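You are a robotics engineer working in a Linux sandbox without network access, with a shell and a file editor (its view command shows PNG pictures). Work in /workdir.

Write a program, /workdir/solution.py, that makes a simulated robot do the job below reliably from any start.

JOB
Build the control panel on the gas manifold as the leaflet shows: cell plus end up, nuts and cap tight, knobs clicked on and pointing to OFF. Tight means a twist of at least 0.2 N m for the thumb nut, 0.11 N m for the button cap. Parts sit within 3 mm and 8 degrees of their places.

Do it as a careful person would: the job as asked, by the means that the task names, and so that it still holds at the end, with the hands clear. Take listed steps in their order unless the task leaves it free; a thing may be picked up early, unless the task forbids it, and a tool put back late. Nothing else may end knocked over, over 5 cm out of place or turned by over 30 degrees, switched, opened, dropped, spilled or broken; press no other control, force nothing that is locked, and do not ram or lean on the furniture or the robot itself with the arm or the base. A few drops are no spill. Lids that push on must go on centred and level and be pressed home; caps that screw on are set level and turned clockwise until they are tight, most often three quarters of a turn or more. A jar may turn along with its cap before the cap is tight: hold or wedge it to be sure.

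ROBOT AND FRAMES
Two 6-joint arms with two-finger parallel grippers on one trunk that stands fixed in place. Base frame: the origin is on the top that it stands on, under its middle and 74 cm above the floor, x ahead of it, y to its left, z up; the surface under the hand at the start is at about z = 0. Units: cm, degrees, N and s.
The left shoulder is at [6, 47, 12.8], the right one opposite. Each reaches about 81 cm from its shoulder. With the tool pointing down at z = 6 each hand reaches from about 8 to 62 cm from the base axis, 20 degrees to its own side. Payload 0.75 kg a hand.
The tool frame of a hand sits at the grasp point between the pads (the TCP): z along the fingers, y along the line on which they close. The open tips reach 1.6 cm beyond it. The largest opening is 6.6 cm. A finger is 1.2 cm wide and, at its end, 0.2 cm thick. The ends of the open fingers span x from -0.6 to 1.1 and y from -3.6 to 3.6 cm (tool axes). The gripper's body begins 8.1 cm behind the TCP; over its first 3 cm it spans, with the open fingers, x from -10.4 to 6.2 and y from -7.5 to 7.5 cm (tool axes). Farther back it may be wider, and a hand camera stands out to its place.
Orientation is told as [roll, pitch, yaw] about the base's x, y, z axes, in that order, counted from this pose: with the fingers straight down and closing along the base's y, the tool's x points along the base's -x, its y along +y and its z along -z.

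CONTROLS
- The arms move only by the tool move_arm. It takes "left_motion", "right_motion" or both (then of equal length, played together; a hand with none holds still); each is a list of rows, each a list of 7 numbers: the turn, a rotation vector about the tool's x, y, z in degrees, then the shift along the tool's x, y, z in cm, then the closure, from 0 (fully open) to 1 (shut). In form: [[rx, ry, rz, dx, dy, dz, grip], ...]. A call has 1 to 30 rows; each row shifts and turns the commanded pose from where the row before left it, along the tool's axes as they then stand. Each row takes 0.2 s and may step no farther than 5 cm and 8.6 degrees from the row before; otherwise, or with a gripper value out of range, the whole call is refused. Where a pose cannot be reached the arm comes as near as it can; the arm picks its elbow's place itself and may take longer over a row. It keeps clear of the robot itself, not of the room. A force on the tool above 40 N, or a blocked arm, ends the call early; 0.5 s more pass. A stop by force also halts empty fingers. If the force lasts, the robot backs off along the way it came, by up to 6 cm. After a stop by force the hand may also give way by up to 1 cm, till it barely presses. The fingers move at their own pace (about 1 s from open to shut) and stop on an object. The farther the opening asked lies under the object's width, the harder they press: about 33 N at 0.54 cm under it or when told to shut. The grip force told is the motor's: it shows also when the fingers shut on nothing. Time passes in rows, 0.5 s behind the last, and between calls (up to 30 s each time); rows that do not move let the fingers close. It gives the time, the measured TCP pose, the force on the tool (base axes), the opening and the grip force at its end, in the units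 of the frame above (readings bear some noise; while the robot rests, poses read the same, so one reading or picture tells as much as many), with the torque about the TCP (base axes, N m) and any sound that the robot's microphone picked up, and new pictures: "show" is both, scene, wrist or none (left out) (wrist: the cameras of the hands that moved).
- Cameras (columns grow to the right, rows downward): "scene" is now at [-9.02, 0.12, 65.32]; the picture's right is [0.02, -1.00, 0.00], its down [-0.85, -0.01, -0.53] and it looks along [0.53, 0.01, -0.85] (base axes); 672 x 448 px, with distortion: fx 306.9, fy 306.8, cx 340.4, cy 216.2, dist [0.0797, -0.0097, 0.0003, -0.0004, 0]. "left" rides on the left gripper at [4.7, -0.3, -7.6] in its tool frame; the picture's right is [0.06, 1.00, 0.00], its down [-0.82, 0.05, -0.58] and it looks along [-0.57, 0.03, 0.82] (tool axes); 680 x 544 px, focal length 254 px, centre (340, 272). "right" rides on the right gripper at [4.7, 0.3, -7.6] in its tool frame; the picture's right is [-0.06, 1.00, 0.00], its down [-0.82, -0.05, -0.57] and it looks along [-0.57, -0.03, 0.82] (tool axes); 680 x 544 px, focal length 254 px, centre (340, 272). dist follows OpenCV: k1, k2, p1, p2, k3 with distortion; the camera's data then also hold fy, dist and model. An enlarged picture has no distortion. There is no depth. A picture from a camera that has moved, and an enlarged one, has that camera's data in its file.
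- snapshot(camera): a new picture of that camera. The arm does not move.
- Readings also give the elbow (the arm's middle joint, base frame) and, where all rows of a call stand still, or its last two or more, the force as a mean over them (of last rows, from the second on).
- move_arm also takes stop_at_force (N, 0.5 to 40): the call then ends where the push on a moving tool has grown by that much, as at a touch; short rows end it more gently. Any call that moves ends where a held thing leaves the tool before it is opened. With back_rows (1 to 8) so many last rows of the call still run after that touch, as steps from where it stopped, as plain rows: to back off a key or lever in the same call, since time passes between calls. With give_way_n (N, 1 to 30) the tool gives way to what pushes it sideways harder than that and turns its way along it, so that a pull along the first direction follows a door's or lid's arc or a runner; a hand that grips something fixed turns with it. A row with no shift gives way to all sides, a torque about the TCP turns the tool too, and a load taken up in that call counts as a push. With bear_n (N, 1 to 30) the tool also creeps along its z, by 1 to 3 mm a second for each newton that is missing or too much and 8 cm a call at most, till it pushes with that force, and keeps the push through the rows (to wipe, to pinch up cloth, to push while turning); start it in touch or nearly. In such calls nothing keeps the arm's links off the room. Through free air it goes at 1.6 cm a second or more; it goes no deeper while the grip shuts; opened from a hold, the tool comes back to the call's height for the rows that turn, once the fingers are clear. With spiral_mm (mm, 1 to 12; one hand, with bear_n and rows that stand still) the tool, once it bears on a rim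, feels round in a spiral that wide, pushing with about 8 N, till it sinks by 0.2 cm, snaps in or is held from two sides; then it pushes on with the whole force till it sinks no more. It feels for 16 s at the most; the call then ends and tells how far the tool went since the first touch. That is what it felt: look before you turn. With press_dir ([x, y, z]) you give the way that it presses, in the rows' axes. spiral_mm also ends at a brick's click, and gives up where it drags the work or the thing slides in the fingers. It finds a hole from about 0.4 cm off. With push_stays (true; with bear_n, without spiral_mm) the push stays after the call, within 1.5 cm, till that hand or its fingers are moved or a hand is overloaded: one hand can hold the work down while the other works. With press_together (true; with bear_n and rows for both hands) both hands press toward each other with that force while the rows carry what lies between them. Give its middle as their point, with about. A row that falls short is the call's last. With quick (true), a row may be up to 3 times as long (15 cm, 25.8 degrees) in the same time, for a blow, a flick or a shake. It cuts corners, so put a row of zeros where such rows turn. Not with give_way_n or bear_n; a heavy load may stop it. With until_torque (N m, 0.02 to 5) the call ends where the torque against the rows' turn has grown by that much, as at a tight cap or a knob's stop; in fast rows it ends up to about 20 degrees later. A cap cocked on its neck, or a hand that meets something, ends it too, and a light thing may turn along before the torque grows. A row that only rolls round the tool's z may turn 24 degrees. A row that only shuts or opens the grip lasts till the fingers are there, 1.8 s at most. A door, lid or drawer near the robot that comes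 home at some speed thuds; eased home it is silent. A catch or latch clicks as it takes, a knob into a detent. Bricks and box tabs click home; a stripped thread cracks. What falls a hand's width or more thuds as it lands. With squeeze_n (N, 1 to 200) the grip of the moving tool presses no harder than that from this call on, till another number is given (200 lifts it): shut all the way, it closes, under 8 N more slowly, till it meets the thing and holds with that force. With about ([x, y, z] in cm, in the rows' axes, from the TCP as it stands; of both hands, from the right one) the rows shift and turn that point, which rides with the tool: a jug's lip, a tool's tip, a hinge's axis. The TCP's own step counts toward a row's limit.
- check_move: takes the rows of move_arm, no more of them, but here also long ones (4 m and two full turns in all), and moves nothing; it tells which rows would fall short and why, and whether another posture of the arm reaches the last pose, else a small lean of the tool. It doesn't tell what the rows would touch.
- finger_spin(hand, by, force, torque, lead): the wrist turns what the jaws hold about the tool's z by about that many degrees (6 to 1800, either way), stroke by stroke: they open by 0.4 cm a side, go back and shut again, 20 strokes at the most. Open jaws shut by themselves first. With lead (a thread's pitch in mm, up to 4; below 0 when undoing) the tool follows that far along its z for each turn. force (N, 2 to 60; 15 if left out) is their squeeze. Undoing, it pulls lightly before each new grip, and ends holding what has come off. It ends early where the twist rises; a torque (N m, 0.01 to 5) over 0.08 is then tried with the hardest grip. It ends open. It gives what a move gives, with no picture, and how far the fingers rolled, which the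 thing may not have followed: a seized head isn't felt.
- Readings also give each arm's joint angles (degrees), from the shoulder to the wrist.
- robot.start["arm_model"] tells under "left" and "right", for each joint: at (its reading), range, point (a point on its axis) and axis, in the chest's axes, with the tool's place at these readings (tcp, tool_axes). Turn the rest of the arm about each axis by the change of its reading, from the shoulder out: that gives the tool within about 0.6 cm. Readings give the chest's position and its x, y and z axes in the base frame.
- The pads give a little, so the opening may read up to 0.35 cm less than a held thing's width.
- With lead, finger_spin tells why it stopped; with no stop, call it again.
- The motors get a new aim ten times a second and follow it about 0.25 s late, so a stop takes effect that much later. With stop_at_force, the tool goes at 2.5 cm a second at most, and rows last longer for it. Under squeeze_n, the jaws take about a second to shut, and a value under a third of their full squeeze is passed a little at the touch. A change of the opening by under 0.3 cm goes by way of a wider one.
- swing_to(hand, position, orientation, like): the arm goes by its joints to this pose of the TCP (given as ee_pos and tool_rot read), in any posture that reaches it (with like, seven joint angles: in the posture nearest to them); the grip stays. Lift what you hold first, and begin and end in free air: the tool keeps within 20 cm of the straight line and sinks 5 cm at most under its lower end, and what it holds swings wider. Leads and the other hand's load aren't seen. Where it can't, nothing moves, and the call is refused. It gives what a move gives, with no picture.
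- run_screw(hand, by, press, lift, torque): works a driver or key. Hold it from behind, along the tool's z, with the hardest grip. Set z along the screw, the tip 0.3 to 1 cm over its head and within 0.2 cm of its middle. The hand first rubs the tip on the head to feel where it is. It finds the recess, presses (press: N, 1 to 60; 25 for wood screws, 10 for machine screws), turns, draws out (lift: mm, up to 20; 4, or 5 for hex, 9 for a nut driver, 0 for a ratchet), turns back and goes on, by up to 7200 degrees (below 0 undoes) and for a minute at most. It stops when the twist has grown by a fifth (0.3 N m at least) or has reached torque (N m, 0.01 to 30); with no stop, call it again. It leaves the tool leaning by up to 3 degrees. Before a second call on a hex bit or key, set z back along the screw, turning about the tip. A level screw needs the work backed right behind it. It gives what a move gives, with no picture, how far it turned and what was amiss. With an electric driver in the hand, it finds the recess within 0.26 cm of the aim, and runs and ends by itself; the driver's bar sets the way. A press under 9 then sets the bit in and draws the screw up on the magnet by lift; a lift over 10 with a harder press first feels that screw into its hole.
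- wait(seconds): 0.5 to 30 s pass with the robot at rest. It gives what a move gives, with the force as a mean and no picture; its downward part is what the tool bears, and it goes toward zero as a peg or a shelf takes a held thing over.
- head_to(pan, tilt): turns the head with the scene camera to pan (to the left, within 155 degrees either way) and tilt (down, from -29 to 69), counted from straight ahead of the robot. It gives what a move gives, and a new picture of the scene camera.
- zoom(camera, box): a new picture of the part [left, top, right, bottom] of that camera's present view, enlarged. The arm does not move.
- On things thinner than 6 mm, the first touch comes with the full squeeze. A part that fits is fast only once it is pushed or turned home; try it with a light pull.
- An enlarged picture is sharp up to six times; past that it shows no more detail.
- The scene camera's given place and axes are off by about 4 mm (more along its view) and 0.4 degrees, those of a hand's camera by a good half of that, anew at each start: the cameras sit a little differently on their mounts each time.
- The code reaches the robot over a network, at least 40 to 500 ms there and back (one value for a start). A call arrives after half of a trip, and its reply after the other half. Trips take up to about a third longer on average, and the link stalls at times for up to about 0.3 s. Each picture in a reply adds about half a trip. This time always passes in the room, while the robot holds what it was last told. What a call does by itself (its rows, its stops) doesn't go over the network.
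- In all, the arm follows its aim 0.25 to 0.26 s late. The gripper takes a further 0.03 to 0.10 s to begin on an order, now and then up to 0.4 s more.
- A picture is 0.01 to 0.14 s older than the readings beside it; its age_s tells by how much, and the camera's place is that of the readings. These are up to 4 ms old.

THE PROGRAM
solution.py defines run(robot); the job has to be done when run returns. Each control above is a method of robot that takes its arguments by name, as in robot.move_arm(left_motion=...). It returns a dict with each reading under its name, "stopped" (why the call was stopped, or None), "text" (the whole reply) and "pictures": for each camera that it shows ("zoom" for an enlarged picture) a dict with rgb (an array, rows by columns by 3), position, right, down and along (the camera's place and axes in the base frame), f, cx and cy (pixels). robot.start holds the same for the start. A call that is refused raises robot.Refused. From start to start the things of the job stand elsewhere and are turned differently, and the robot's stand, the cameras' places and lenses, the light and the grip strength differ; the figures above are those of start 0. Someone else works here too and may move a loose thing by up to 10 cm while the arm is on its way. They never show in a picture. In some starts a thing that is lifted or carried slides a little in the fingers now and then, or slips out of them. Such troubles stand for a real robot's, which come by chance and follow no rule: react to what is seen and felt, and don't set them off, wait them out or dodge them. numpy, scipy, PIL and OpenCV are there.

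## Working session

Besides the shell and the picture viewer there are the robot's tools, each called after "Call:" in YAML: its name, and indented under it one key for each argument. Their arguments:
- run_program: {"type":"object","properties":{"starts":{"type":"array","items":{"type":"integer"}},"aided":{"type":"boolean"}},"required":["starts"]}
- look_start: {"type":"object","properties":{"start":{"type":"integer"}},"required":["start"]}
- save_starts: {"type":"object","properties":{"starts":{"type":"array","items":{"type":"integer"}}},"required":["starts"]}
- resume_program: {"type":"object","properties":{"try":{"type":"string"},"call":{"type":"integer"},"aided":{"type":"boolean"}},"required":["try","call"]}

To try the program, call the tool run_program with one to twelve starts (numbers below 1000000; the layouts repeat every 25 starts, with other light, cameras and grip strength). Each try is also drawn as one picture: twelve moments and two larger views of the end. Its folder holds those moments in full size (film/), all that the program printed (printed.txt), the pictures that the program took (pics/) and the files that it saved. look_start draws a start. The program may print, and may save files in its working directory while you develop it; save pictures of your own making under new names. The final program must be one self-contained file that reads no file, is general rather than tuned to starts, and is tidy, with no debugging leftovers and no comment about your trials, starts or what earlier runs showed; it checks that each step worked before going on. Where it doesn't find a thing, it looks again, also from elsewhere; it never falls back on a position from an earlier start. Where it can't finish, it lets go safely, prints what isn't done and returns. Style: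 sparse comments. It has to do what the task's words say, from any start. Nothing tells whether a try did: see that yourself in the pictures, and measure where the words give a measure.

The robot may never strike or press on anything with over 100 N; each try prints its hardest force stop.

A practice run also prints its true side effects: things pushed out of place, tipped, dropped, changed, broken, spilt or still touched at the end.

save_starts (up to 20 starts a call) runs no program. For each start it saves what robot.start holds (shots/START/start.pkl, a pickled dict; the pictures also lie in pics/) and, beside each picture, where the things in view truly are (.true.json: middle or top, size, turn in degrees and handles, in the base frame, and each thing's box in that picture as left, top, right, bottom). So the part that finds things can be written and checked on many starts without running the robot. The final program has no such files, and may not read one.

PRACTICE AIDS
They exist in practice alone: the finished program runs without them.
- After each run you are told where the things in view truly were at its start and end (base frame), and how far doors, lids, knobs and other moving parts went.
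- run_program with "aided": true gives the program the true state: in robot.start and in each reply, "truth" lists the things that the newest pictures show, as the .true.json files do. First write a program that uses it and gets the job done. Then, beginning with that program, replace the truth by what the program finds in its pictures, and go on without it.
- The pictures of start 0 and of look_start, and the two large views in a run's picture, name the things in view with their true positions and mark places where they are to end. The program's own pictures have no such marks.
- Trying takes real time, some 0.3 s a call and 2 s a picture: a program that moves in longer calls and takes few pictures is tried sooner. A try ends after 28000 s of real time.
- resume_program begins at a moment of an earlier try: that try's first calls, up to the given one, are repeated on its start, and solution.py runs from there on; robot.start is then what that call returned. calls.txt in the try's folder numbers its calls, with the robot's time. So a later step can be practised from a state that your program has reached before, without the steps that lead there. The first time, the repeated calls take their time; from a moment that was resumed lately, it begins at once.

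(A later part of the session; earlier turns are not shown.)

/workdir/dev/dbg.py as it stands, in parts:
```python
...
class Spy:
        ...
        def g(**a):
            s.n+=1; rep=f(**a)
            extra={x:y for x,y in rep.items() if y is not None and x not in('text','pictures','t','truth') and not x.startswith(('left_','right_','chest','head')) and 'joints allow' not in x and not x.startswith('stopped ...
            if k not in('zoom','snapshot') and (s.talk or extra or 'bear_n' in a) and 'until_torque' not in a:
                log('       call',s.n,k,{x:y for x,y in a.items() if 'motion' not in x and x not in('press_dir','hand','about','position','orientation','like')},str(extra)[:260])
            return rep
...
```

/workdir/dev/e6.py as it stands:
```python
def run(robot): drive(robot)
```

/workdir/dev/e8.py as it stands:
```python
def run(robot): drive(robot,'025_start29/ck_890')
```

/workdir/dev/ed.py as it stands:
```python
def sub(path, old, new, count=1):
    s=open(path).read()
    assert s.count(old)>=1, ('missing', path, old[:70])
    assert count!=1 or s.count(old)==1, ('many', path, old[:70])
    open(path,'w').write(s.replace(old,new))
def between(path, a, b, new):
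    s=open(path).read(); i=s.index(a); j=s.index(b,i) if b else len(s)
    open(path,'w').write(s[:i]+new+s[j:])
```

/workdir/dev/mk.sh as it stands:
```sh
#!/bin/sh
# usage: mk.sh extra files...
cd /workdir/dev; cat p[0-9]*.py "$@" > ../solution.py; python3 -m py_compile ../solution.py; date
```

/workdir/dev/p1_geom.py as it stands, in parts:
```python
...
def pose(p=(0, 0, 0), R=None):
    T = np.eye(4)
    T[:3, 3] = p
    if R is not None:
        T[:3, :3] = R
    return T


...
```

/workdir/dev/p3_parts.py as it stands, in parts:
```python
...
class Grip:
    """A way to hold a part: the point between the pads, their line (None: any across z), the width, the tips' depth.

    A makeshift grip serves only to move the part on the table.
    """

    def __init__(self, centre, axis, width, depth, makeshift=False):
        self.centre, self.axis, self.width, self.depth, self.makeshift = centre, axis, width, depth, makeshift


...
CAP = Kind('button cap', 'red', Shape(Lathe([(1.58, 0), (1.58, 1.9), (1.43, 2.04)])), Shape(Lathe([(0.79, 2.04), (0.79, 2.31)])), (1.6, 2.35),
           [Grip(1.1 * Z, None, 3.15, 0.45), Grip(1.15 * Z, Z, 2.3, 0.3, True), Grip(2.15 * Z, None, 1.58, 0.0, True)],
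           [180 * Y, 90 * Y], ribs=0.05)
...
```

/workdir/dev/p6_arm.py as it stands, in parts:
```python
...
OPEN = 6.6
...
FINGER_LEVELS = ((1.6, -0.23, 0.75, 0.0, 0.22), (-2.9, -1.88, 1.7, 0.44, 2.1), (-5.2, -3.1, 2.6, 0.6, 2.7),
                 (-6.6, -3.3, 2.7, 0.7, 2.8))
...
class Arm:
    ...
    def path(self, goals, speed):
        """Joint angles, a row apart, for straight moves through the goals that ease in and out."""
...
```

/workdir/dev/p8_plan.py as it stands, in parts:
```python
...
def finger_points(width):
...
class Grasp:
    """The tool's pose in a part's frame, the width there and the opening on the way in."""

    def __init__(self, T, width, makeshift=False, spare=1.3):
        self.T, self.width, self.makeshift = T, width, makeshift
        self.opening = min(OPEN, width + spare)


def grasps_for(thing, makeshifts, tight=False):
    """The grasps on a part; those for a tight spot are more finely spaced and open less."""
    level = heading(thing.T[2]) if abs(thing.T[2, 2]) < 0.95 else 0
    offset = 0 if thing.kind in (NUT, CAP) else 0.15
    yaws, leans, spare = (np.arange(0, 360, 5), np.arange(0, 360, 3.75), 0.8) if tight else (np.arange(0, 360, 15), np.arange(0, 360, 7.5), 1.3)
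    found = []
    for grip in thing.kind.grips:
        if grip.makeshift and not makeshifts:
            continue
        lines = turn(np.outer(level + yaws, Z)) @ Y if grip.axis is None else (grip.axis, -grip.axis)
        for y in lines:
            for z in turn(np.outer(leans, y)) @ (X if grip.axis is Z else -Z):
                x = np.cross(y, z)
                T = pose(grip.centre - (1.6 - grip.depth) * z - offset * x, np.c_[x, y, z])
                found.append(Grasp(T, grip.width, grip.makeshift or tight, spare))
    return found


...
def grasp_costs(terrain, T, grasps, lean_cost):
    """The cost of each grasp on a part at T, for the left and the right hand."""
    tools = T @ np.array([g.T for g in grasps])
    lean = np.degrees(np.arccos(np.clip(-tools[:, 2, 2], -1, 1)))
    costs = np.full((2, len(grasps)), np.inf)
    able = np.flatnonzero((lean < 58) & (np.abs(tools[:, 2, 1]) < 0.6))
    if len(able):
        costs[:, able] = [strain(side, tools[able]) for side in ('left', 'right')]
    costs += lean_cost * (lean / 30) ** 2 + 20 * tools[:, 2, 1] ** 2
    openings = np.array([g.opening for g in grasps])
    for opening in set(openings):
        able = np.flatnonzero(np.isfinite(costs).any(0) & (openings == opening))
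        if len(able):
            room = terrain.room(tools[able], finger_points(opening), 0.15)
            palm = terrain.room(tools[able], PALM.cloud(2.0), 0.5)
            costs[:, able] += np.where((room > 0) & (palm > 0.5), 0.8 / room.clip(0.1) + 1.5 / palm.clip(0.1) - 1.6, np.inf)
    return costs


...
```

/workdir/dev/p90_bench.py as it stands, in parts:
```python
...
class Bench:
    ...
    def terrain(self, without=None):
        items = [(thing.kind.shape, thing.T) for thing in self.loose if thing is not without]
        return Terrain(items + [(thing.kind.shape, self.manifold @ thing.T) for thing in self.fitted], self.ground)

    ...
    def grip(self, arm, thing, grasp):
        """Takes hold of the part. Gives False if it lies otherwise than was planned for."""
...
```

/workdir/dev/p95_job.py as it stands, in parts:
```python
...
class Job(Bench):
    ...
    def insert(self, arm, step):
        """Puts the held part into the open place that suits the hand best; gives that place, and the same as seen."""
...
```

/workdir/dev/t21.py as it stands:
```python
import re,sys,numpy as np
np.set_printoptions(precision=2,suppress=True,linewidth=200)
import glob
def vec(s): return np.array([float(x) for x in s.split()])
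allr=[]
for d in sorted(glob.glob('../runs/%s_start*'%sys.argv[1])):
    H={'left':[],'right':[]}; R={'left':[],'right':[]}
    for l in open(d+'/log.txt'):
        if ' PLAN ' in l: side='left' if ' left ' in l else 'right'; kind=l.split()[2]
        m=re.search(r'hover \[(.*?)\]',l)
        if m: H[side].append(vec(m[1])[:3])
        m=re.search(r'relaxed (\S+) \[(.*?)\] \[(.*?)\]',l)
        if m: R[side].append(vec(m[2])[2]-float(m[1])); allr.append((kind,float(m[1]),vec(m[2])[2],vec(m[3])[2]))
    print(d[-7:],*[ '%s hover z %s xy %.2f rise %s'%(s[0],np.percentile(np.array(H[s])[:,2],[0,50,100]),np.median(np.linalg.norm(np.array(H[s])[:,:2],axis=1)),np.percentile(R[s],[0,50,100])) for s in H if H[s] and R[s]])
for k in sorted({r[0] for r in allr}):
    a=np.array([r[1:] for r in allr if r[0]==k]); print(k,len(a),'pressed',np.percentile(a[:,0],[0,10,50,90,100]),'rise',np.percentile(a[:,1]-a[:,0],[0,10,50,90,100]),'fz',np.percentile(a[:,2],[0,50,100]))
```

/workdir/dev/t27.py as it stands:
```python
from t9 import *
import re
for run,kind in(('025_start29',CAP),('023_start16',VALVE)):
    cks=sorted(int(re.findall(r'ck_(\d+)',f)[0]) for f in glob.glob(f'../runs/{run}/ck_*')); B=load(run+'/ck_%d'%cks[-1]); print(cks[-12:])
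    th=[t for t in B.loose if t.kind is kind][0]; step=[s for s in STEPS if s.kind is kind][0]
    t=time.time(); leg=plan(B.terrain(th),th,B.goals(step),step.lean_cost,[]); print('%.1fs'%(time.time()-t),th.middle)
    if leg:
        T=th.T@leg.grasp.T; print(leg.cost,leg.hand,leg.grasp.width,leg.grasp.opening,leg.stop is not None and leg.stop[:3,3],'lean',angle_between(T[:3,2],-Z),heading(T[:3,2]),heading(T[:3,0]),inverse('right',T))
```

```bash
cd /workdir/dev; cat > /tmp/ed5.py <<'EOF'
import sys; sys.path.insert(0,'/workdir/dev')
from ed import *
sub('p8_plan.py','''                T = pose(grip.centre - (1.6 - grip.depth) * z - offset * x, np.c_[x, y, z])
''','''                across = FINGER_LEVELS[0][1 + (x[2] < 0)] if grip.by_corner else offset
                T = pose(grip.centre - (1.6 - grip.depth) * z - across * x, np.c_[x, y, z])
''')
sub('p3_parts.py','''    A makeshift grip serves only to move the part on the table.
    """

    def __init__(self, centre, axis, width, depth, makeshift=False):
        self.centre, self.axis, self.width, self.depth, self.makeshift = centre, axis, width, depth, makeshift
''','''    A makeshift grip serves only to move the part on the table; one by the corner has the tips' lowest corners at that point.
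    """

    def __init__(self, centre, axis, width, depth, makeshift=False, by_corner=False):
        self.centre, self.axis, self.width, self.depth = centre, axis, width, depth
        self.makeshift, self.by_corner = makeshift, by_corner
''')
sub('p3_parts.py','Grip(2.15 * Z, None, 1.58, 0.0, True)','Grip(1.95 * Z, None, 1.58, 0.0, True, True)')
sub('p8_plan.py','FINGER_LEVELS[0][1 + (x[2] < 0)]','FINGER_LEVELS[0][2 if x[2] < 0 else 1]')
EOF
python3 /tmp/ed5.py; python3 t27.py;  ./mk.sh dbg.py e8.py
```

```text
[734, 781, 828, 874, 890, 898, 903, 908, 913, 918, 923, 928]
2.3s [ 64.62 -29.03   0.75]
12.059611647579374 1 1.58 2.38 [ 27.9 -17.7   0. ] lean 42.28469193911192 5.309607890976054 5.5719728575554175 [  20.58   46.37   76.48  -33.34   18.81 -136.86]
[225, 261, 271, 277, 283, 289, 295, 301, 307, 313, 319, 325]
2.9s [ 67.37 -23.19   2.46]
10.62542840960071 1 0.7 1.5 [18.1  1.1  0. ] lean 41.956252171364234 13.392264446142212 -166.55809594319777 [ 23.31  52.25  60.   -14.7   26.98  20.53]
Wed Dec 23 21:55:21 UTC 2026
```

```bash
cd /workdir/dev; cat > /tmp/ed6.py <<'EOF'
import sys; sys.path.insert(0,'/workdir/dev')
from ed import *
sub('p8_plan.py','''    """The tool's pose in a part's frame, the width there and the opening on the way in."""

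    def __init__(self, T, width, makeshift=False, spare=1.3):
        self.T, self.width, self.makeshift = T, width, makeshift
        self.opening = min(OPEN, width + spare)
''','''    """The tool's pose in a part's frame, the width there, the opening on the way in and the opening that needs room."""

    def __init__(self, T, width, makeshift=False, tight=False):
        self.T, self.width, self.makeshift = T, width, makeshift or tight
        self.opening = min(OPEN, width + (0.8 if tight else 1.3))
        self.span = self.opening - 0.5 * tight
''')
sub('p8_plan.py','''    yaws, leans, spare = (np.arange(0, 360, 5), np.arange(0, 360, 3.75), 0.8) if tight else (np.arange(0, 360, 15), np.arange(0, 360, 7.5), 1.3)
''','''    yaws, leans = np.arange(0, 360, 5 if tight else 15), np.arange(0, 360, 3.75 if tight else 7.5)
''')
sub('p8_plan.py','grip.makeshift or tight, spare))','grip.makeshift, tight))')
sub('p8_plan.py','''    openings = np.array([g.opening for g in grasps])
    for opening in set(openings):
        able = np.flatnonzero(np.isfinite(costs).any(0) & (openings == opening))
        if len(able):
            room = terrain.room(tools[able], finger_points(opening), 0.15)
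''','''    spans = np.array([g.span for g in grasps])
    for span in set(spans):
        able = np.flatnonzero(np.isfinite(costs).any(0) & (spans == span))
        if len(able):
            room = terrain.room(tools[able], finger_points(span), 0.15)
''')
EOF
python3 /tmp/ed6.py; python3 t27.py;  ./mk.sh dbg.py e8.py
```

```text
[734, 781, 828, 874, 890, 898, 903, 908, 913, 918, 923, 928]
2.4s [ 64.62 -29.03   0.75]
11.744923176821032 1 1.58 2.38 [21.9 -0.1  0. ] lean 42.28469193911203 5.309607890976063 -174.42802714244456 [ 20.46  46.62  75.23 -31.61  19.6   41.24]
[225, 261, 271, 277, 283, 289, 295, 301, 307, 313, 319, 325]
2.9s [ 67.37 -23.19   2.46]
10.62542840960071 1 0.7 1.5 [18.1  1.1  0. ] lean 41.956252171364234 13.392264446142212 -166.55809594319777 [ 23.31  52.25  60.   -14.7   26.98  20.53]
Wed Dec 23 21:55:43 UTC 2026
```

Call:
resume_program:
  try: "025_start29"
  call: 890

```text
start 29: the program ran to its end; ended at 1566 s after 116 calls; force stops 0; side effects: none; picture: runs/028_start29/film.png
truly, at the start (base frame, cm): panel fascia middle [18.3, 2.9, 0.9], turned -73.0 degrees; gas valve middle [45.7, -37.0, 2.6], turned 91.0 degrees; dial ring middle [11.0, 29.0, 0.6], turned 61.0 degrees; gas valve middle [18.6, -31.8, 2.6], turned -140.0 degrees; dial ring middle [22.7, 44.6, 0.6], turned 9.0 degrees; gas valve middle [51.8, -35.8, 2.6], turned -1.0 degrees; dial ring middle [44.1, 25.8, 0.6], turned -89.0 degrees; gas valve middle [30.2, -41.8, 2.6], turned 170.0 degrees; dial ring middle [41.2, 47.3, 0.6], turned 171.0 degrees; igniter cell middle [55.6, -43.2, 2.5], turned 88.0 degrees; valve knob middle [47.1, 17.9, 1.3], turned -38.0 degrees; valve knob middle [31.4, 25.7, 1.3], turned -72.0 degrees; valve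 knob middle [53.2, 43.0, 1.3], turned 115.0 degrees; valve knob middle [48.5, 11.1, 1.3], turned -2.0 degrees; thumb nut middle [48.8, -15.2, 0.9], turned 153.0 degrees; thumb nut middle [48.8, -4.1, 0.9], turned 177.0 degrees
truly, at the end (base frame, cm): panel fascia middle [40.1, -0.2, 4.5], turned -90.0 degrees; dial ring middle [40.2, 13.5, 6.0], turned 90.0 degrees; dial ring middle [40.2, 6.6, 6.0], turned 9.0 degrees; dial ring middle [40.2, -6.9, 6.0], turned -29.0 degrees; dial ring middle [40.1, -0.1, 6.0], turned 110.0 degrees; valve knob middle [40.3, 6.7, 7.3], turned -88.0 degrees; valve knob middle [40.2, 13.6, 7.3], turned -90.0 degrees; valve knob middle [40.2, -6.9, 7.3], turned -89.0 degrees; valve knob middle [40.2, -0.1, 7.3], turned -93.0 degrees; thumb nut middle [40.2, -18.9, 6.3], turned -117.0 degrees; thumb nut middle [40.2, 18.5, 6.3], turned -45.0 degrees; button cap middle [40.2, -13.5, 7.0], turned -6.0 degrees
The panel is built.
```

```bash
cd /workdir/dev; cut -c1-150 ../runs/028_start29/log.txt | grep -v "LOOSE\|^ck"; ./mk.sh dbg.py e6.py
```

```text
1399.4     PLAN button cap right [ 64.62 -29.03   0.75] 1.0 -> (array([21.9, -0.1,  0. ]), np.float64(1.0)) cost 11.7 width 1.58 lean 42
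1407.0 #001 look button cap 1.78 [-0.11  0.08  0.1   0.    0.    0.42]
1410.9 #002 look button cap 1.82 [-0.06  0.01 -0.04  0.    0.    0.14]
1416.5     grip [0.03 0.01 0.16] 1.43 28.3 [1.3 0.4 5.1]
1417.9 #003 hand 0.95 [ 0.02  0.01  0.07 -0.13 -0.97  0.76] 1.43
1426.5 #004 hand 0.95 [ 0.03  0.01  0.   -0.01 -0.06  0.05] 1.43
1429.3        step [ 0.09  0.08  0.55  0.16 -0.15  0.27] [1.  0.9 1. ] False
1430.4        step [ 0.1   0.08  0.29  0.15 -0.16  0.15] [0.3 0.2 1.6] False
1431.5        step [ 0.06  0.01  0.01  0.15 -0.18  0.22] [0.6 0.6 1.6] False
1432.6        step [ 0.05 -0.04 -0.22 -0.02 -0.09  0.13] [ 0.  -1.5  2.4] False
1433.7        step [ 0.09  0.1  -0.23  0.36 -0.18  0.12] [0.1 0.6 3.6] False
1434.8        step [ 0.14  0.19 -0.26  0.66 -0.12 -0.06] [ 0.  -1.8  6.9] False
1434.8     lowered [ 0.14  0.19 -0.26  0.66 -0.12 -0.06] [ 0.  -1.8  6.9] 6 0
1446.5 #005 look button cap 1.74 [ -0.13  -0.7   -0.14   0.    -0.   -30.  ]
1446.5     PLAN button cap right [21.9  -0.61  1.04] 1.0 -> None cost 0.5 width 3.15 lean 0
1452.0 #006 look button cap 1.7 [ -0.1    0.22   0.02  -0.     0.   -30.  ]
1456.1 #007 look button cap 1.7 [-0.03 -0.03 -0.05  0.   -0.   -0.01]
1459.6     grip [ 0.03 -0.04 -0.01] 2.99 27.7 [0.1 1.5 4.5]
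1461.1 #008 hand 0.98 [-0.07 -0.    0.01  0.18 -1.11  0.01] 2.96
1467.3 #009 hand 0.99 [-0.   -0.    0.    0.   -0.09  0.01] 2.96
1467.3 #010 site 0.77 [-0.12 -0.01 -0.09 -0.08 -0.22  0.01]
1472.4 #011 hand 0.99 [ 0.    0.   -0.   -0.01 -0.01  0.  ] 2.96
1472.4     hover [-0.19 -0.16 -0.16 -0.04  0.09  0.16] [0.9 1.5 1.3]
1480.3        step [ 0.03  0.05  2.16  0.01 -0.52  0.08] [-0.2  0.2  1.3] False
1481.4        step [ 0.18  0.2   2.08  0.33 -0.83  0.08] [0.7 0.6 0.7] False
1482.5        step [ 0.06  0.16  1.77  0.14 -0.35 -0.25] [-0.4  0.2  0.9] False
1483.5        step [-0.06  0.05  1.54 -0.07 -0.09  0.12] [-0.8  0.3  1. ] False
1484.6        step [-0.05 -0.04  1.45 -0.41 -0.2   0.2 ] [1.3 1.6 1.5] True
1485.7        step [-0.06 -0.05  1.41 -0.41 -0.2   0.19] [-0.2 -1.2  1.1] True
1486.8        step [-0.06 -0.09  1.4  -0.43 -0.19 -0.01] [-1.7 -1.2 -0.3] True
1487.8        step [-0.06 -0.09  1.35 -0.45 -0.18 -0.31] [-1.6 -1.4 -0.2] True
1488.9        step [-0.05  0.08  1.32 -0.07 -0.09  0.1 ] [-0.9 -0.6  0.9] True
1490.0        step [ 0.03  0.16  1.22  0.15 -0.38  0.09] [1.7 0.2 1.6] False
1491.0        step [ 0.04  0.18  1.17  0.24 -0.41  0.08] [1.  0.8 1.3] False
1492.1        step [ 0.14  0.17  0.91  0.09 -0.58  0.15] [1.2 0.2 1.7] False
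1493.2        step [ 0.16  0.15  0.7   0.05 -0.68  0.13] [0.9 1.  3.6] False
1494.3        step [ 0.19  0.17  0.65  0.15 -0.71  0.12] [-0.6  0.6 14.3] False
1494.3     lowered [ 0.19  0.17  0.65  0.15 -0.71  0.12] [-0.6  0.6 14.3] 14 5
1494.3 #012 hand 0.97 [-0.02 -0.   -0.02  0.03 -1.02  0.01] 2.96
1494.3     inserted button cap [0.16 0.17 0.67 0.45 0.27 0.12] []
1499.0     relaxed 0.67 [0.11 0.11 0.68 0.25 0.33 0.11] [-0.5 -0.5  0.3]
1503.3     stroke 0 149 0.0 False [0.03 0.06 1.84] 2.96
1517.4     stroke 1 149 0.07 False [0.1  0.01 1.31] 2.99
1530.5     stroke 2 149 0.05 False [ 0.08 -0.06  1.5 ] 3.13
1539.5     stroke 3 -11 -0.13 True [0.1  0.02 1.71] 3.09
1553.5     wrench 24 0.39 []
1556.5 #013 site 0.76 [-0.1   0.13 -0.19  0.14  0.24 -0.14]
1556.5 #014 fitted button cap 0.92 [ 0.08 -0.07  0.02  0.48 -0.19  0.  ]
END []
1566.0 #015 end
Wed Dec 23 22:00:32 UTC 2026
```

Call:
run_program:
  starts: [54,41,50,53,61,26,37,38,39,40,43,44]

```text
start 54: the program ran to its end; ended at 1618 s after 1064 calls; force stops 0; side effects: none; picture: runs/029_start54/film.png
truly, at the start (base frame, cm): panel fascia middle [18.3, 2.9, 0.9], turned -73.0 degrees; gas valve middle [45.7, -37.0, 2.6], turned 91.0 degrees; dial ring middle [11.0, 29.0, 0.6], turned 61.0 degrees; gas valve middle [18.6, -31.8, 2.6], turned -140.0 degrees; dial ring middle [22.7, 44.6, 0.6], turned 9.0 degrees; gas valve middle [51.8, -35.8, 2.6], turned -1.0 degrees; dial ring middle [44.1, 25.8, 0.6], turned -89.0 degrees; gas valve middle [30.2, -41.8, 2.6], turned 170.0 degrees; dial ring middle [41.2, 47.3, 0.6], turned 171.0 degrees; igniter cell middle [55.6, -43.2, 2.5], turned 88.0 degrees; valve knob middle [47.1, 17.9, 1.3], turned -38.0 degrees; valve knob middle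 [31.4, 25.7, 1.3], turned -72.0 degrees; valve knob middle [53.2, 43.0, 1.3], turned 115.0 degrees; valve knob middle [48.5, 11.1, 1.3], turned -2.0 degrees; thumb nut middle [48.8, -15.2, 0.9], turned 153.0 degrees; thumb nut middle [48.8, -4.1, 0.9], turned 177.0 degrees
truly, at the end (base frame, cm): panel fascia middle [40.3, -0.1, 4.5], turned -90.0 degrees; dial ring middle [40.3, 6.8, 6.0], turned 91.0 degrees; dial ring middle [40.3, 13.6, 6.0], turned 7.0 degrees; dial ring middle [40.2, -6.9, 6.0], turned -28.0 degrees; dial ring middle [40.3, 0.0, 6.0], turned 80.0 degrees; valve knob middle [40.3, 13.5, 7.3], turned -88.0 degrees; valve knob middle [40.3, 6.7, 7.3], turned -88.0 degrees; valve knob middle [40.3, -6.9, 7.3], turned -88.0 degrees; valve knob middle [40.3, -0.1, 7.3], turned -90.0 degrees; thumb nut middle [40.2, 18.5, 6.3], turned -56.0 degrees; thumb nut middle [40.2, -18.9, 6.3], turned 151.0 degrees; button cap middle [40.2, -13.5, 7.0], turned -162.0 degrees
The panel is built.

start 41: the program ran to its end; ended at 2094 s after 1384 calls; force stops 0; side effects: none; picture: runs/029_start41/film.png
truly, at the start (base frame, cm): panel fascia middle [29.4, 3.3, 0.9], turned -98.0 degrees; gas valve middle [48.3, -15.0, 2.6], turned 116.0 degrees; dial ring middle [9.0, 24.5, 0.6], turned -16.0 degrees; gas valve middle [13.5, -23.1, 2.6], turned -114.0 degrees; dial ring middle [32.7, 39.9, 0.6], turned 53.0 degrees; gas valve middle [67.7, -23.7, 2.6], turned 179.0 degrees; dial ring middle [63.1, 31.7, 0.6], turned -104.0 degrees; gas valve middle [46.5, -39.9, 2.6], turned -30.0 degrees; dial ring middle [18.0, 26.2, 0.6], turned -58.0 degrees; igniter cell middle [34.3, -40.7, 2.5], turned 70.0 degrees; valve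 knob middle [45.1, 37.4, 1.3], turned -100.0 degrees; valve knob middle [17.2, 16.1, 1.3], turned 46.0 degrees; valve knob middle [51.4, 26.5, 1.3], turned -137.0 degrees; valve knob middle [48.6, 3.7, 1.3], turned -23.0 degrees; thumb nut middle [20.1, -33.1, 0.9], turned 164.0 degrees; thumb nut middle [48.5, -7.5, 0.9], turned 157.0 degrees
truly, at the end (base frame, cm): panel fascia middle [40.3, -0.1, 4.5], turned -90.0 degrees; gas valve middle [41.0, 13.5, 4.7], turned -90.0 degrees; dial ring middle [40.2, 13.5, 6.0], turned 14.0 degrees; dial ring middle [40.2, -0.1, 6.0], turned -7.0 degrees; dial ring middle [40.2, -6.8, 6.0], turned -135.0 degrees; dial ring middle [40.3, 6.7, 6.0], turned -58.0 degrees; valve knob middle [40.2, -6.8, 7.3], turned -91.0 degrees; valve knob middle [40.2, 0.0, 7.3], turned -88.0 degrees; valve knob middle [40.3, 13.5, 7.3], turned -90.0 degrees; valve knob middle [40.3, 6.7, 7.3], turned -90.0 degrees; thumb nut middle [40.2, -18.9, 6.3], turned -99.0 degrees; thumb nut middle [40.2, 18.5, 6.3], turned -25.0 degrees; button cap middle [40.2, -13.5, 7.0], turned 5.0 degrees
Setback: the valve does not sit well in the hand.
Setback: the valve does not sit well in the hand.
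Setback: the knob does not go in.
Setback: the knob does not go in.
The panel is built.

start 50: the program ran to its end; ended at 1787 s after 1039 calls; force stops 0; side effects: none; picture: runs/029_start50/film.png
truly, at the start (base frame, cm): panel fascia middle [14.6, -3.3, 0.9], turned -97.0 degrees; gas valve middle [29.7, -10.2, 2.6], turned 29.0 degrees; dial ring middle [48.1, -1.5, 0.6], turned -49.0 degrees; gas valve middle [45.7, -28.6, 2.6], turned -113.0 degrees; dial ring middle [28.7, 38.8, 0.6], turned 140.0 degrees; gas valve middle [48.4, -10.0, 2.6], turned -171.0 degrees; dial ring middle [59.1, 33.2, 0.6], turned -121.0 degrees; gas valve middle [42.1, -38.2, 2.6], turned -78.0 degrees; dial ring middle [17.1, 22.0, 0.6], turned 159.0 degrees; igniter cell middle [52.5, -39.4, 2.5], turned 121.0 degrees; valve knob middle [48.1, 19.9, 1.3], turned -12.0 degrees; valve knob middle [45.3, 45.2, 1.3], turned -44.0 degrees; valve knob middle [46.7, 33.0, 1.3], turned 67.0 degrees; valve knob middle [35.0, 26.2, 1.3], turned -170.0 degrees; thumb nut middle [48.4, -16.6, 0.9], turned 50.0 degrees; thumb nut middle [30.5, -44.3, 0.9], turned -135.0 degrees
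truly, at the end (base frame, cm): panel fascia middle [40.3, -0.3, 4.5], turned -90.0 degrees; gas valve middle [41.0, 6.7, 4.7], turned -91.0 degrees; dial ring middle [40.3, -6.9, 6.0], turned -168.0 degrees; gas valve middle [41.0, -0.1, 4.7], turned -89.0 degrees; dial ring middle [40.2, 13.5, 6.0], turned 106.0 degrees; dial ring middle [40.3, -0.2, 6.0], turned -153.0 degrees; dial ring middle [40.3, 6.7, 6.0], turned 165.0 degrees; valve knob middle [40.3, 6.7, 7.3], turned -89.0 degrees; valve knob middle [40.3, 13.5, 7.3], turned -90.0 degrees; valve knob middle [40.3, -6.9, 7.3], turned -89.0 degrees; valve knob middle [40.3, -0.1, 7.3], turned -89.0 degrees; thumb nut middle [40.2, -18.9, 6.3], turned 169.0 degrees; thumb nut middle [40.2, 18.5, 6.3], turned 39.0 degrees; button cap middle [40.2, -13.5, 7.0], turned 31.0 degrees
Setback: the dial ring is not where it was.
The panel is built.

start 53: the program ran to its end; ended at 1372 s after 950 calls; force stops 0; side effects: none; picture: runs/029_start53/film.png
truly, at the start (base frame, cm): panel fascia middle [16.7, -7.2, 0.9], turned -89.0 degrees; gas valve middle [7.1, -26.0, 2.6], turned 1.0 degrees; dial ring middle [40.0, 39.4, 0.6], turned 93.0 degrees; gas valve middle [49.6, -44.8, 2.6], turned -11.0 degrees; dial ring middle [26.4, 34.1, 0.6], turned 13.0 degrees; gas valve middle [34.1, -11.8, 2.6], turned 156.0 degrees; dial ring middle [45.5, 17.6, 0.6], turned -80.0 degrees; gas valve middle [29.7, -47.8, 2.6], turned 113.0 degrees; dial ring middle [12.5, 27.4, 0.6], turned 58.0 degrees; igniter cell middle [38.4, -9.0, 2.5], turned -6.0 degrees; valve knob middle [11.9, 19.8, 1.3], turned -45.0 degrees; valve knob middle [17.1, 37.4, 1.3], turned 161.0 degrees; valve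 knob middle [39.3, 31.0, 1.3], turned -169.0 degrees; valve knob middle [54.3, 26.5, 1.3], turned -3.0 degrees; thumb nut middle [38.6, -4.0, 0.9], turned 12.0 degrees; thumb nut middle [39.6, -16.0, 0.9], turned -115.0 degrees
truly, at the end (base frame, cm): panel fascia middle [30.2, -5.1, 4.5], turned -90.0 degrees; dial ring middle [30.2, -4.9, 6.0], turned 30.0 degrees; dial ring middle [30.2, 8.4, 6.0], turned -16.0 degrees; gas valve middle [30.9, -5.0, 4.7], turned -91.0 degrees; dial ring middle [30.3, -11.8, 6.0], turned -48.0 degrees; dial ring middle [30.2, 1.8, 6.0], turned 58.0 degrees; igniter cell middle [30.2, -18.4, 4.7], turned 3.0 degrees; valve knob middle [30.2, -5.0, 7.3], turned -90.0 degrees; valve knob middle [30.2, -11.8, 7.3], turned -91.0 degrees; valve knob middle [30.2, 8.5, 7.3], turned -90.0 degrees; valve knob middle [30.2, 1.8, 7.3], turned -90.0 degrees; thumb nut middle [30.2, -23.9, 6.3], turned 112.0 degrees; thumb nut middle [30.2, 13.5, 6.3], turned 36.0 degrees; button cap middle [30.2, -18.5, 7.0], turned 57.0 degrees; valves carton middle [60.2, -49.2, 6.0], turned -91.0 degrees
The panel is built.

start 61: the program ran to its end; ended at 1611 s after 1119 calls; force stops 0; side effects: none; picture: runs/029_start61/film.png
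truly, at the start (base frame, cm): panel fascia middle [22.6, 5.5, 0.9], turned -86.0 degrees; gas valve middle [11.6, -2.2, 2.6], turned -135.0 degrees; dial ring middle [36.4, 30.9, 0.6], turned 168.0 degrees; gas valve middle [9.4, -10.6, 2.6], turned -15.0 degrees; dial ring middle [31.3, 38.8, 0.6], turned 25.0 degrees; gas valve middle [45.2, -36.7, 2.6], turned -151.0 degrees; dial ring middle [44.8, 36.9, 0.6], turned -154.0 degrees; gas valve middle [43.0, -11.2, 2.6], turned 106.0 degrees; dial ring middle [10.5, 32.5, 0.6], turned 59.0 degrees; igniter cell middle [7.3, -29.1, 2.5], turned -86.0 degrees; valve knob middle [18.0, 34.1, 1.3], turned 162.0 degrees; valve knob middle [57.7, 37.6, 1.3], turned 6.0 degrees; valve knob middle [43.2, 19.7, 1.3], turned 114.0 degrees; valve knob middle [25.8, 46.2, 1.3], turned -11.0 degrees; thumb nut middle [40.4, -18.0, 0.9], turned 47.0 degrees; thumb nut middle [33.0, -39.3, 0.9], turned -96.0 degrees
truly, at the end (base frame, cm): panel fascia middle [35.2, 4.8, 4.5], turned -90.0 degrees; dial ring middle [35.2, 4.9, 6.0], turned -161.0 degrees; dial ring middle [35.2, 11.8, 6.0], turned -4.0 degrees; dial ring middle [35.2, -1.8, 6.0], turned 176.0 degrees; gas valve middle [35.8, 11.8, 4.7], turned -90.0 degrees; dial ring middle [35.2, 18.5, 6.0], turned 90.0 degrees; valve knob middle [35.1, 18.6, 7.3], turned -90.0 degrees; valve knob middle [35.2, -1.8, 7.3], turned -93.0 degrees; valve knob middle [35.2, 5.0, 7.3], turned -90.0 degrees; valve knob middle [35.1, 11.8, 7.3], turned -89.0 degrees; thumb nut middle [35.2, 23.5, 6.3], turned -73.0 degrees; thumb nut middle [35.2, -13.9, 6.3], turned 22.0 degrees; button cap middle [35.2, -8.5, 7.0], turned -21.0 degrees; valves carton middle [65.2, -39.2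, 6.0], turned -91.0 degrees
Setback: the knob is not where it was.
Setback: the knob is not in its place.
The panel is built.

start 26: the program ran to its end; ended at 1896 s after 1093 calls; force stops 0; side effects: none; picture: runs/029_start26/film.png
truly, at the start (base frame, cm): panel fascia middle [11.2, 14.5, 0.9], turned -84.0 degrees; gas valve middle [45.8, -12.5, 2.6], turned -96.0 degrees; dial ring middle [48.7, 38.7, 0.6], turned -172.0 degrees; gas valve middle [47.4, -37.0, 2.6], turned 30.0 degrees; dial ring middle [41.1, 39.9, 0.6], turned 180.0 degrees; gas valve middle [38.8, 2.8, 2.6], turned 31.0 degrees; dial ring middle [39.2, 48.2, 0.6], turned -28.0 degrees; gas valve middle [22.7, 5.2, 2.6], turned 177.0 degrees; dial ring middle [41.8, 28.7, 0.6], turned 117.0 degrees; igniter cell middle [46.7, 8.9, 2.5], turned 91.0 degrees; valve knob middle [20.5, 13.4, 1.3], turned 55.0 degrees; valve knob middle [31.9, 37.2, 1.3], turned 122.0 degrees; valve knob middle [26.2, 48.2, 1.3], turned 118.0 degrees; valve knob middle [59.9, 37.8, 1.3], turned 39.0 degrees; thumb nut middle [13.3, -10.9, 0.9], turned -174.0 degrees; thumb nut middle [51.2, -29.2, 0.9], turned -163.0 degrees
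truly, at the end (base frame, cm): panel fascia middle [35.3, 4.9, 4.5], turned -90.0 degrees; gas valve middle [36.0, 18.5, 4.7], turned -90.0 degrees; dial ring middle [35.3, -1.8, 6.0], turned 128.0 degrees; dial ring middle [35.3, 18.6, 6.0], turned 150.0 degrees; gas valve middle [36.0, -1.9, 4.7], turned -89.0 degrees; dial ring middle [35.2, 11.8, 6.0], turned -86.0 degrees; gas valve middle [36.0, 11.7, 4.7], turned -91.0 degrees; dial ring middle [35.3, 5.0, 6.0], turned 56.0 degrees; igniter cell middle [35.2, -8.5, 4.7], turned 30.0 degrees; valve knob middle [35.3, 11.7, 7.3], turned -89.0 degrees; valve knob middle [35.3, 18.5, 7.3], turned -91.0 degrees; valve knob middle [35.3, -1.9, 7.3], turned -89.0 degrees; valve knob middle [35.3, 5.0, 7.3], turned -89.0 degrees; thumb nut middle [35.2, 23.5, 6.3], turned -73.0 degrees; thumb nut middle [35.2, -13.9, 6.3], turned -161.0 degrees; button cap middle [35.2, -8.5, 7.0], turned -132.0 degrees
Setback: the knob does not go in.
The panel is built.

start 37: the program ran to its end; ended at 1483 s after 925 calls; force stops 0; side effects: none; picture: runs/029_start37/film.png
truly, at the start (base frame, cm): panel fascia middle [13.7, 5.2, 0.9], turned -88.0 degrees; gas valve middle [42.7, -30.7, 2.6], turned -64.0 degrees; dial ring middle [44.2, 38.2, 0.6], turned -149.0 degrees; gas valve middle [25.7, 1.5, 2.6], turned -48.0 degrees; dial ring middle [18.4, 42.1, 0.6], turned 79.0 degrees; gas valve middle [43.9, -0.7, 2.6], turned -164.0 degrees; dial ring middle [60.8, 36.0, 0.6], turned 118.0 degrees; gas valve middle [5.1, -26.3, 2.6], turned 101.0 degrees; dial ring middle [24.1, 34.3, 0.6], turned -133.0 degrees; igniter cell middle [12.4, -21.0, 2.5], turned 59.0 degrees; valve knob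 middle [59.8, 47.3, 1.3], turned -48.0 degrees; valve knob middle [45.9, 23.4, 1.3], turned 105.0 degrees; valve knob middle [46.4, 8.7, 1.3], turned 127.0 degrees; valve knob middle [26.0, 46.9, 1.3], turned 96.0 degrees; thumb nut middle [39.6, -41.7, 0.9], turned -4.0 degrees; thumb nut middle [49.0, -32.7, 0.9], turned 95.0 degrees
truly, at the end (base frame, cm): panel fascia middle [35.2, 4.9, 4.5], turned -90.0 degrees; dial ring middle [35.2, -1.8, 6.0], turned 177.0 degrees; gas valve middle [35.9, 11.8, 4.7], turned -90.0 degrees; dial ring middle [35.3, 18.6, 6.0], turned 44.0 degrees; gas valve middle [36.0, 18.5, 4.7], turned -90.0 degrees; dial ring middle [35.3, 5.0, 6.0], turned 32.0 degrees; dial ring middle [35.3, 11.8, 6.0], turned -135.0 degrees; valve knob middle [35.2, 11.8, 7.3], turned -90.0 degrees; valve knob middle [35.2, -1.9, 7.3], turned -88.0 degrees; valve knob middle [35.3, 18.5, 7.3], turned -90.0 degrees; valve knob middle [35.2, 5.0, 7.3], turned -88.0 degrees; thumb nut middle [35.2, 23.5, 6.3], turned 169.0 degrees; thumb nut middle [35.2, -13.9, 6.3], turned -163.0 degrees; button cap middle [35.2, -8.5, 7.0], turned -49.0 degrees; valves carton middle [65.2, -39.2, 6.0], turned -91.0 degrees
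Setback: the thumb nut is not where it was.
The panel is built.

start 38: the program ran to its end; ended at 1566 s after 1130 calls; force stops 0; side effects: none; picture: runs/029_start38/film.png
truly, at the start (base frame, cm): panel fascia middle [27.1, -4.5, 0.9], turned -90.0 degrees; gas valve middle [55.4, -48.0, 2.6], turned -127.0 degrees; dial ring middle [15.5, 13.9, 0.6], turned -100.0 degrees; gas valve middle [44.8, -39.2, 2.6], turned -112.0 degrees; dial ring middle [26.6, 32.2, 0.6], turned 158.0 degrees; gas valve middle [34.3, -3.2, 2.6], turned 140.0 degrees; dial ring middle [48.8, 12.0, 0.6], turned 161.0 degrees; gas valve middle [20.1, -25.9, 2.6], turned 141.0 degrees; dial ring middle [53.4, 34.2, 0.6], turned 157.0 degrees; igniter cell middle [49.8, -23.7, 2.5], turned 61.0 degrees; valve knob middle [43.2, 27.1, 1.3], turned 3.0 degrees; valve knob middle [32.9, 23.7, 1.3], turned 96.0 degrees; valve knob middle [53.9, 20.2, 1.3], turned -106.0 degrees; valve knob middle [52.9, 43.2, 1.3], turned -75.0 degrees; thumb nut middle [48.5, -15.9, 0.9], turned -156.0 degrees; thumb nut middle [59.4, -33.5, 0.9], turned -158.0 degrees
truly, at the end (base frame, cm): panel fascia middle [40.3, -5.1, 4.5], turned -90.0 degrees; dial ring middle [40.3, 8.6, 6.0], turned -69.0 degrees; gas valve middle [41.0, -5.1, 4.7], turned -90.0 degrees; dial ring middle [40.3, -5.0, 6.0], turned -76.0 degrees; gas valve middle [41.0, 8.5, 4.7], turned -91.0 degrees; dial ring middle [40.3, 1.8, 6.0], turned 123.0 degrees; gas valve middle [41.0, 1.8, 4.7], turned -90.0 degrees; dial ring middle [40.3, -11.9, 6.0], turned -172.0 degrees; valve knob middle [40.3, 1.8, 7.3], turned -89.0 degrees; valve knob middle [40.3, -11.9, 7.3], turned -92.0 degrees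; valve knob middle [40.3, -5.1, 7.3], turned -88.0 degrees; valve knob middle [40.3, 8.5, 7.3], turned -90.0 degrees; thumb nut middle [40.2, -23.9, 6.3], turned -69.0 degrees; thumb nut middle [40.2, 13.5, 6.3], turned -12.0 degrees; button cap middle [40.2, -18.5, 7.0], turned 145.0 degrees
Setback: the thumb nut is not where it was.
Setback: the button cap has missed its thread.
The panel is built.

start 39: the program ran to its end; ended at 1617 s after 1206 calls; force stops 0; side effects: none; picture: runs/029_start39/film.png
truly, at the start (base frame, cm): panel fascia middle [22.1, 4.7, 0.9], turned -90.0 degrees; gas valve middle [16.0, -31.8, 2.6], turned -135.0 degrees; dial ring middle [11.6, 20.2, 0.6], turned 95.0 degrees; gas valve middle [42.6, -16.6, 2.6], turned 10.0 degrees; dial ring middle [49.6, 31.4, 0.6], turned -9.0 degrees; gas valve middle [8.8, -10.5, 2.6], turned -93.0 degrees; dial ring middle [17.7, 32.9, 0.6], turned -145.0 degrees; gas valve middle [39.4, -28.9, 2.6], turned 45.0 degrees; dial ring middle [41.3, 53.0, 0.6], turned 149.0 degrees; igniter cell middle [47.1, -0.6, 2.5], turned -164.0 degrees; valve knob middle [26.5, 45.7, 1.3], turned -173.0 degrees; valve knob middle [42.7, 21.9, 1.3], turned -18.0 degrees; valve knob middle [42.2, 10.4, 1.3], turned 76.0 degrees; valve knob middle [40.2, 37.8, 1.3], turned 116.0 degrees; thumb nut middle [45.1, -5.7, 0.9], turned 99.0 degrees; thumb nut middle [27.1, -42.5, 0.9], turned -140.0 degrees
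truly, at the end (base frame, cm): panel fascia middle [35.3, 4.8, 4.5], turned -90.0 degrees; dial ring middle [35.2, 4.9, 6.0], turned 147.0 degrees; gas valve middle [36.0, 4.9, 4.7], turned -89.0 degrees; dial ring middle [35.3, -1.8, 6.0], turned -39.0 degrees; dial ring middle [35.2, 11.7, 6.0], turned -148.0 degrees; gas valve middle [36.0, 18.5, 4.7], turned -89.0 degrees; dial ring middle [35.3, 18.5, 6.0], turned 76.0 degrees; igniter cell middle [35.2, -8.4, 4.7], turned -173.0 degrees; valve knob middle [35.3, 18.5, 7.3], turned -91.0 degrees; valve knob middle [35.2, 11.8, 7.3], turned -91.0 degrees; valve knob middle [35.3, -1.9, 7.3], turned -91.0 degrees; valve knob middle [35.3, 4.9, 7.3], turned -86.0 degrees; thumb nut middle [35.2, -13.9, 6.3], turned -153.0 degrees; thumb nut middle [35.2, 23.5, 6.3], turned 17.0 degrees; button cap middle [35.2, -8.5, 7.0], turned 80.0 degrees; valves carton middle [65.2, -39.2, 6.0], turned -91.0 degrees
Setback: the thumb nut has slid in the hand.
Setback: the thumb nut is not where it was.
Setback: stopped in row 11 (left hand): the held thing left the tool; the commanded pose is now the measured one.
Setback: the knob does not go in.
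The panel is built.

start 40: the program ran to its end; ended at 1984 s after 1108 calls; force stops 0; side effects: none; picture: runs/029_start40/film.png
truly, at the start (base frame, cm): panel fascia middle [23.2, -6.9, 0.9], turned -103.0 degrees; gas valve middle [48.6, -7.3, 2.6], turned 106.0 degrees; dial ring middle [66.2, 22.7, 0.6], turned 42.0 degrees; gas valve middle [26.6, -42.7, 2.6], turned -49.0 degrees; dial ring middle [7.9, 33.2, 0.6], turned -115.0 degrees; gas valve middle [43.2, -32.4, 2.6], turned 74.0 degrees; dial ring middle [41.3, 36.6, 0.6], turned 176.0 degrees; gas valve middle [62.6, -32.9, 2.6], turned -52.0 degrees; dial ring middle [23.8, 20.2, 0.6], turned 35.0 degrees; igniter cell middle [13.0, -29.6, 2.5], turned 50.0 degrees; valve knob middle [51.7, 1.9, 1.3], turned 67.0 degrees; valve knob middle [50.1, 10.4, 1.3], turned 106.0 degrees; valve knob middle [27.3, 38.4, 1.3], turned -23.0 degrees; valve knob middle [38.8, 26.8, 1.3], turned -169.0 degrees; thumb nut middle [39.7, -46.7, 0.9], turned 180.0 degrees; thumb nut middle [50.1, -20.5, 0.9], turned -77.0 degrees
truly, at the end (base frame, cm): panel fascia middle [40.2, -5.1, 4.5], turned -90.0 degrees; dial ring middle [40.3, -11.9, 6.0], turned 12.0 degrees; dial ring middle [40.3, 8.6, 6.0], turned -144.0 degrees; dial ring middle [40.3, -5.1, 6.0], turned -66.0 degrees; dial ring middle [40.2, 1.8, 6.0], turned 35.0 degrees; valve knob middle [40.3, -11.8, 7.3], turned -91.0 degrees; valve knob middle [40.3, -5.0, 7.3], turned -89.0 degrees; valve knob middle [40.3, 8.5, 7.3], turned -89.0 degrees; valve knob middle [40.2, 1.8, 7.3], turned -90.0 degrees; thumb nut middle [40.2, 13.5, 6.3], turned -70.0 degrees; thumb nut middle [40.2, -23.9, 6.3], turned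 5.0 degrees; button cap middle [40.2, -18.5, 7.0], turned 37.0 degrees
Setback: the manifold does not look as it should.
The panel is built.

start 43: the program ran to its end; ended at 1704 s after 1062 calls; force stops 0; side effects: none; picture: runs/029_start43/film.png
truly, at the start (base frame, cm): panel fascia middle [14.2, 0.9, 0.9], turned -81.0 degrees; gas valve middle [31.2, -10.7, 2.6], turned -113.0 degrees; dial ring middle [53.7, 41.4, 0.6], turned -8.0 degrees; gas valve middle [20.3, -42.1, 2.6], turned 33.0 degrees; dial ring middle [28.0, 47.2, 0.6], turned -117.0 degrees; gas valve middle [32.5, -22.7, 2.6], turned -62.0 degrees; dial ring middle [31.9, -1.0, 0.6], turned -7.0 degrees; gas valve middle [57.0, -27.6, 2.6], turned -136.0 degrees; dial ring middle [46.5, 30.7, 0.6], turned -91.0 degrees; igniter cell middle [23.2, -12.9, 2.5], turned 0.0 degrees; valve knob middle [39.4, 31.4, 1.3], turned 140.0 degrees; valve knob middle [48.1, 13.3, 1.3], turned -139.0 degrees; valve knob middle [30.6, 13.3, 1.3], turned 57.0 degrees; valve knob middle [40.6, 44.7, 1.3], turned -69.0 degrees; thumb nut middle [48.7, -11.6, 0.9], turned -44.0 degrees; thumb nut middle [48.6, -2.8, 0.9], turned -13.0 degrees
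truly, at the end (base frame, cm): panel fascia middle [40.2, -0.1, 4.5], turned -90.0 degrees; gas valve middle [41.0, 13.6, 4.7], turned -90.0 degrees; dial ring middle [40.3, -0.1, 6.0], turned -70.0 degrees; dial ring middle [40.3, 6.7, 6.0], turned -177.0 degrees; gas valve middle [40.9, -6.9, 4.7], turned -89.0 degrees; dial ring middle [40.2, -6.9, 6.0], turned 20.0 degrees; dial ring middle [40.2, 13.6, 6.0], turned -121.0 degrees; valve knob middle [40.2, -6.9, 7.3], turned -90.0 degrees; valve knob middle [40.3, 6.7, 7.3], turned -90.0 degrees; valve knob middle [40.2, -0.1, 7.3], turned -89.0 degrees; valve knob middle [40.3, 13.6, 7.3], turned -90.0 degrees; thumb nut middle [40.2, -18.9, 6.3], turned -53.0 degrees; thumb nut middle [40.2, 18.5, 6.3], turned 104.0 degrees; button cap middle [40.2, -13.5, 7.0], turned -118.0 degrees
Setback: the button cap is not where it was.
The panel is built.

start 44: the program ran to its end; ended at 1514 s after 1114 calls; force stops 0; side effects: none; picture: runs/029_start44/film.png
truly, at the start (base frame, cm): panel fascia middle [13.6, -1.3, 0.9], turned 96.0 degrees; gas valve middle [41.9, -40.9, 2.6], turned -23.0 degrees; dial ring middle [47.8, 9.8, 0.6], turned 50.0 degrees; gas valve middle [30.8, -17.9, 2.6], turned 22.0 degrees; dial ring middle [14.7, 35.5, 0.6], turned -12.0 degrees; gas valve middle [26.0, -1.4, 2.6], turned -21.0 degrees; dial ring middle [23.4, 19.3, 0.6], turned 29.0 degrees; gas valve middle [47.9, -22.0, 2.6], turned -78.0 degrees; dial ring middle [32.0, 20.5, 0.6], turned 172.0 degrees; igniter cell middle [44.6, -28.5, 2.5], turned 130.0 degrees; valve knob middle [26.9, 10.6, 1.3], turned -40.0 degrees; valve knob middle [35.6, 36.7, 1.3], turned 163.0 degrees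; valve knob middle [46.9, 41.3, 1.3], turned 149.0 degrees; valve knob middle [49.4, 24.4, 1.3], turned -7.0 degrees; thumb nut middle [46.5, 2.9, 0.9], turned -11.0 degrees; thumb nut middle [53.5, -34.0, 0.9], turned 113.0 degrees
truly, at the end (base frame, cm): panel fascia middle [40.2, -0.1, 4.5], turned -90.0 degrees; dial ring middle [40.3, -6.8, 6.0], turned 77.0 degrees; gas valve middle [40.8, 0.0, 4.7], turned -90.0 degrees; dial ring middle [40.2, 0.0, 6.0], turned 109.0 degrees; gas valve middle [40.9, 13.5, 4.7], turned -89.0 degrees; dial ring middle [40.2, 6.6, 6.0], turned 28.0 degrees; gas valve middle [41.0, -6.9, 4.7], turned -90.0 degrees; dial ring middle [40.2, 13.5, 6.0], turned 172.0 degrees; valve knob middle [40.2, 6.7, 7.3], turned -89.0 degrees; valve knob middle [40.1, 0.0, 7.3], turned -91.0 degrees; valve knob middle [40.3, -6.9, 7.3], turned -90.0 degrees; valve knob middle [40.2, 13.5, 7.3], turned -89.0 degrees; thumb nut middle [40.2, -18.9, 6.3], turned -26.0 degrees; thumb nut middle [40.2, 18.5, 6.3], turned -115.0 degrees; button cap middle [40.2, -13.5, 7.0], turned -36.0 degrees
The panel is built.
```

```bash
cd /workdir/dev; grep -c "'pop'" ../runs/029*/log.txt; grep -h "crack\|thud" ../runs/029*/log.txt | cut -c1-120 | head; python3 t21.py 029 | tail -8; for d in ../runs/029_*; do echo $(basename $d) $(grep -c "inserted cell" $d/log.txt) $(grep -c "inserted knob" $d/log.txt) $(grep -c "inserted valve" $d/log.txt) $(grep -c "inserted dial" $d/log.txt) $(grep -c "inserted thumb" $d/log.txt) $(grep -c "inserted fascia" $d/log.txt) $(grep -c "inserted button" $d/log.txt) wrench $(grep " wrench " $d/log.txt | awk '{print $4}' | tr '\n' ' '); done
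```

```text
../runs/029_start26/log.txt:0
../runs/029_start37/log.txt:0
../runs/029_start38/log.txt:0
../runs/029_start39/log.txt:0
../runs/029_start40/log.txt:0
../runs/029_start41/log.txt:0
../runs/029_start43/log.txt:0
../runs/029_start44/log.txt:0
../runs/029_start50/log.txt:0
../runs/029_start53/log.txt:0
../runs/029_start54/log.txt:0
../runs/029_start61/log.txt:0
       call 572 move_arm {} {'stopped': 'stopped in row 11 (left hand): the held thing left the tool; the commanded pose
start61 l hover z [-0.16 -0.02  0.39] xy 0.09 rise [ nan 0.   0.03] r hover z [-0.05 -0.01  0.02] xy 0.11 rise [0.   0.   0.01]
button 13 pressed [-0.17  0.2   0.6   0.63  0.72] rise [-0.28 -0.01  0.    0.01  0.02] fz [0.1 3.  3.4]
cell 13 pressed [0.79 0.92 1.   1.1  4.28] rise [0.   0.   0.   0.   0.01] fz [0.7 1.6 3.2]
dial 48 pressed [-0.22 -0.08 -0.04  0.    0.12] rise [-0.05 -0.01  0.    0.01  0.03] fz [0.5 2.5 3.4]
fascia 12 pressed [-0.13 -0.13  0.01  0.04  0.07] rise [-0.01  0.    0.    0.01  0.01] fz [-1.7   1.75  3.4 ]
knob 70 pressed [-0.33 -0.09  0.05   nan   nan] rise [ nan  nan 0.   0.01 0.03] fz [-1.    2.95 12.7 ]
thumb 25 pressed [0.44 0.48 0.67 0.73  nan] rise [ nan 0.   0.   0.01 0.01] fz [0.9 2.4 3.3]
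valve 49 pressed [-0.39 -0.22 -0.17  0.04   nan] rise [ nan 0.   0.01 0.01 0.02] fz [0.  2.4 3.4]
029_start26 1 7 4 4 2 1 1 wrench 0.44 0.47 0.35
029_start37 1 4 4 4 2 1 1 wrench 0.49 0.43 0.46
029_start38 1 6 4 4 2 1 2 wrench 0.45 0.43 0.02 0.04 0.05 0.04 0.45
029_start39 1 7 4 4 2 1 1 wrench 0.38 0.4 0.35
029_start40 1 5 4 4 3 1 1 wrench 0.44 0.43 0.05 0.36
029_start41 1 10 4 4 2 1 1 wrench 0.48 0.44 0.39
029_start43 1 4 4 4 2 1 1 wrench 0.42 0.45 0.43
029_start44 1 8 4 4 2 1 1 wrench 0.44 0.42 0.34
029_start50 2 4 4 4 2 1 1 wrench 0.46 0.42 0.61
029_start53 1 4 4 4 2 1 1 wrench 0.43 0.43 0.35
029_start54 1 4 5 4 2 1 1 wrench 0.46 0.47 0.47
029_start61 1 7 4 4 2 1 1 wrench 0.4 0.42 0.4
numpy/lib/_function_base_impl.py:4671: RuntimeWarning: invalid value encountered in subtract
  diff_b_a = subtract(b, a)
numpy/lib/_function_base_impl.py:4673: RuntimeWarning: invalid value encountered in multiply
  lerp_interpolation = asanyarray(add(a, diff_b_a * t, out=out))
```

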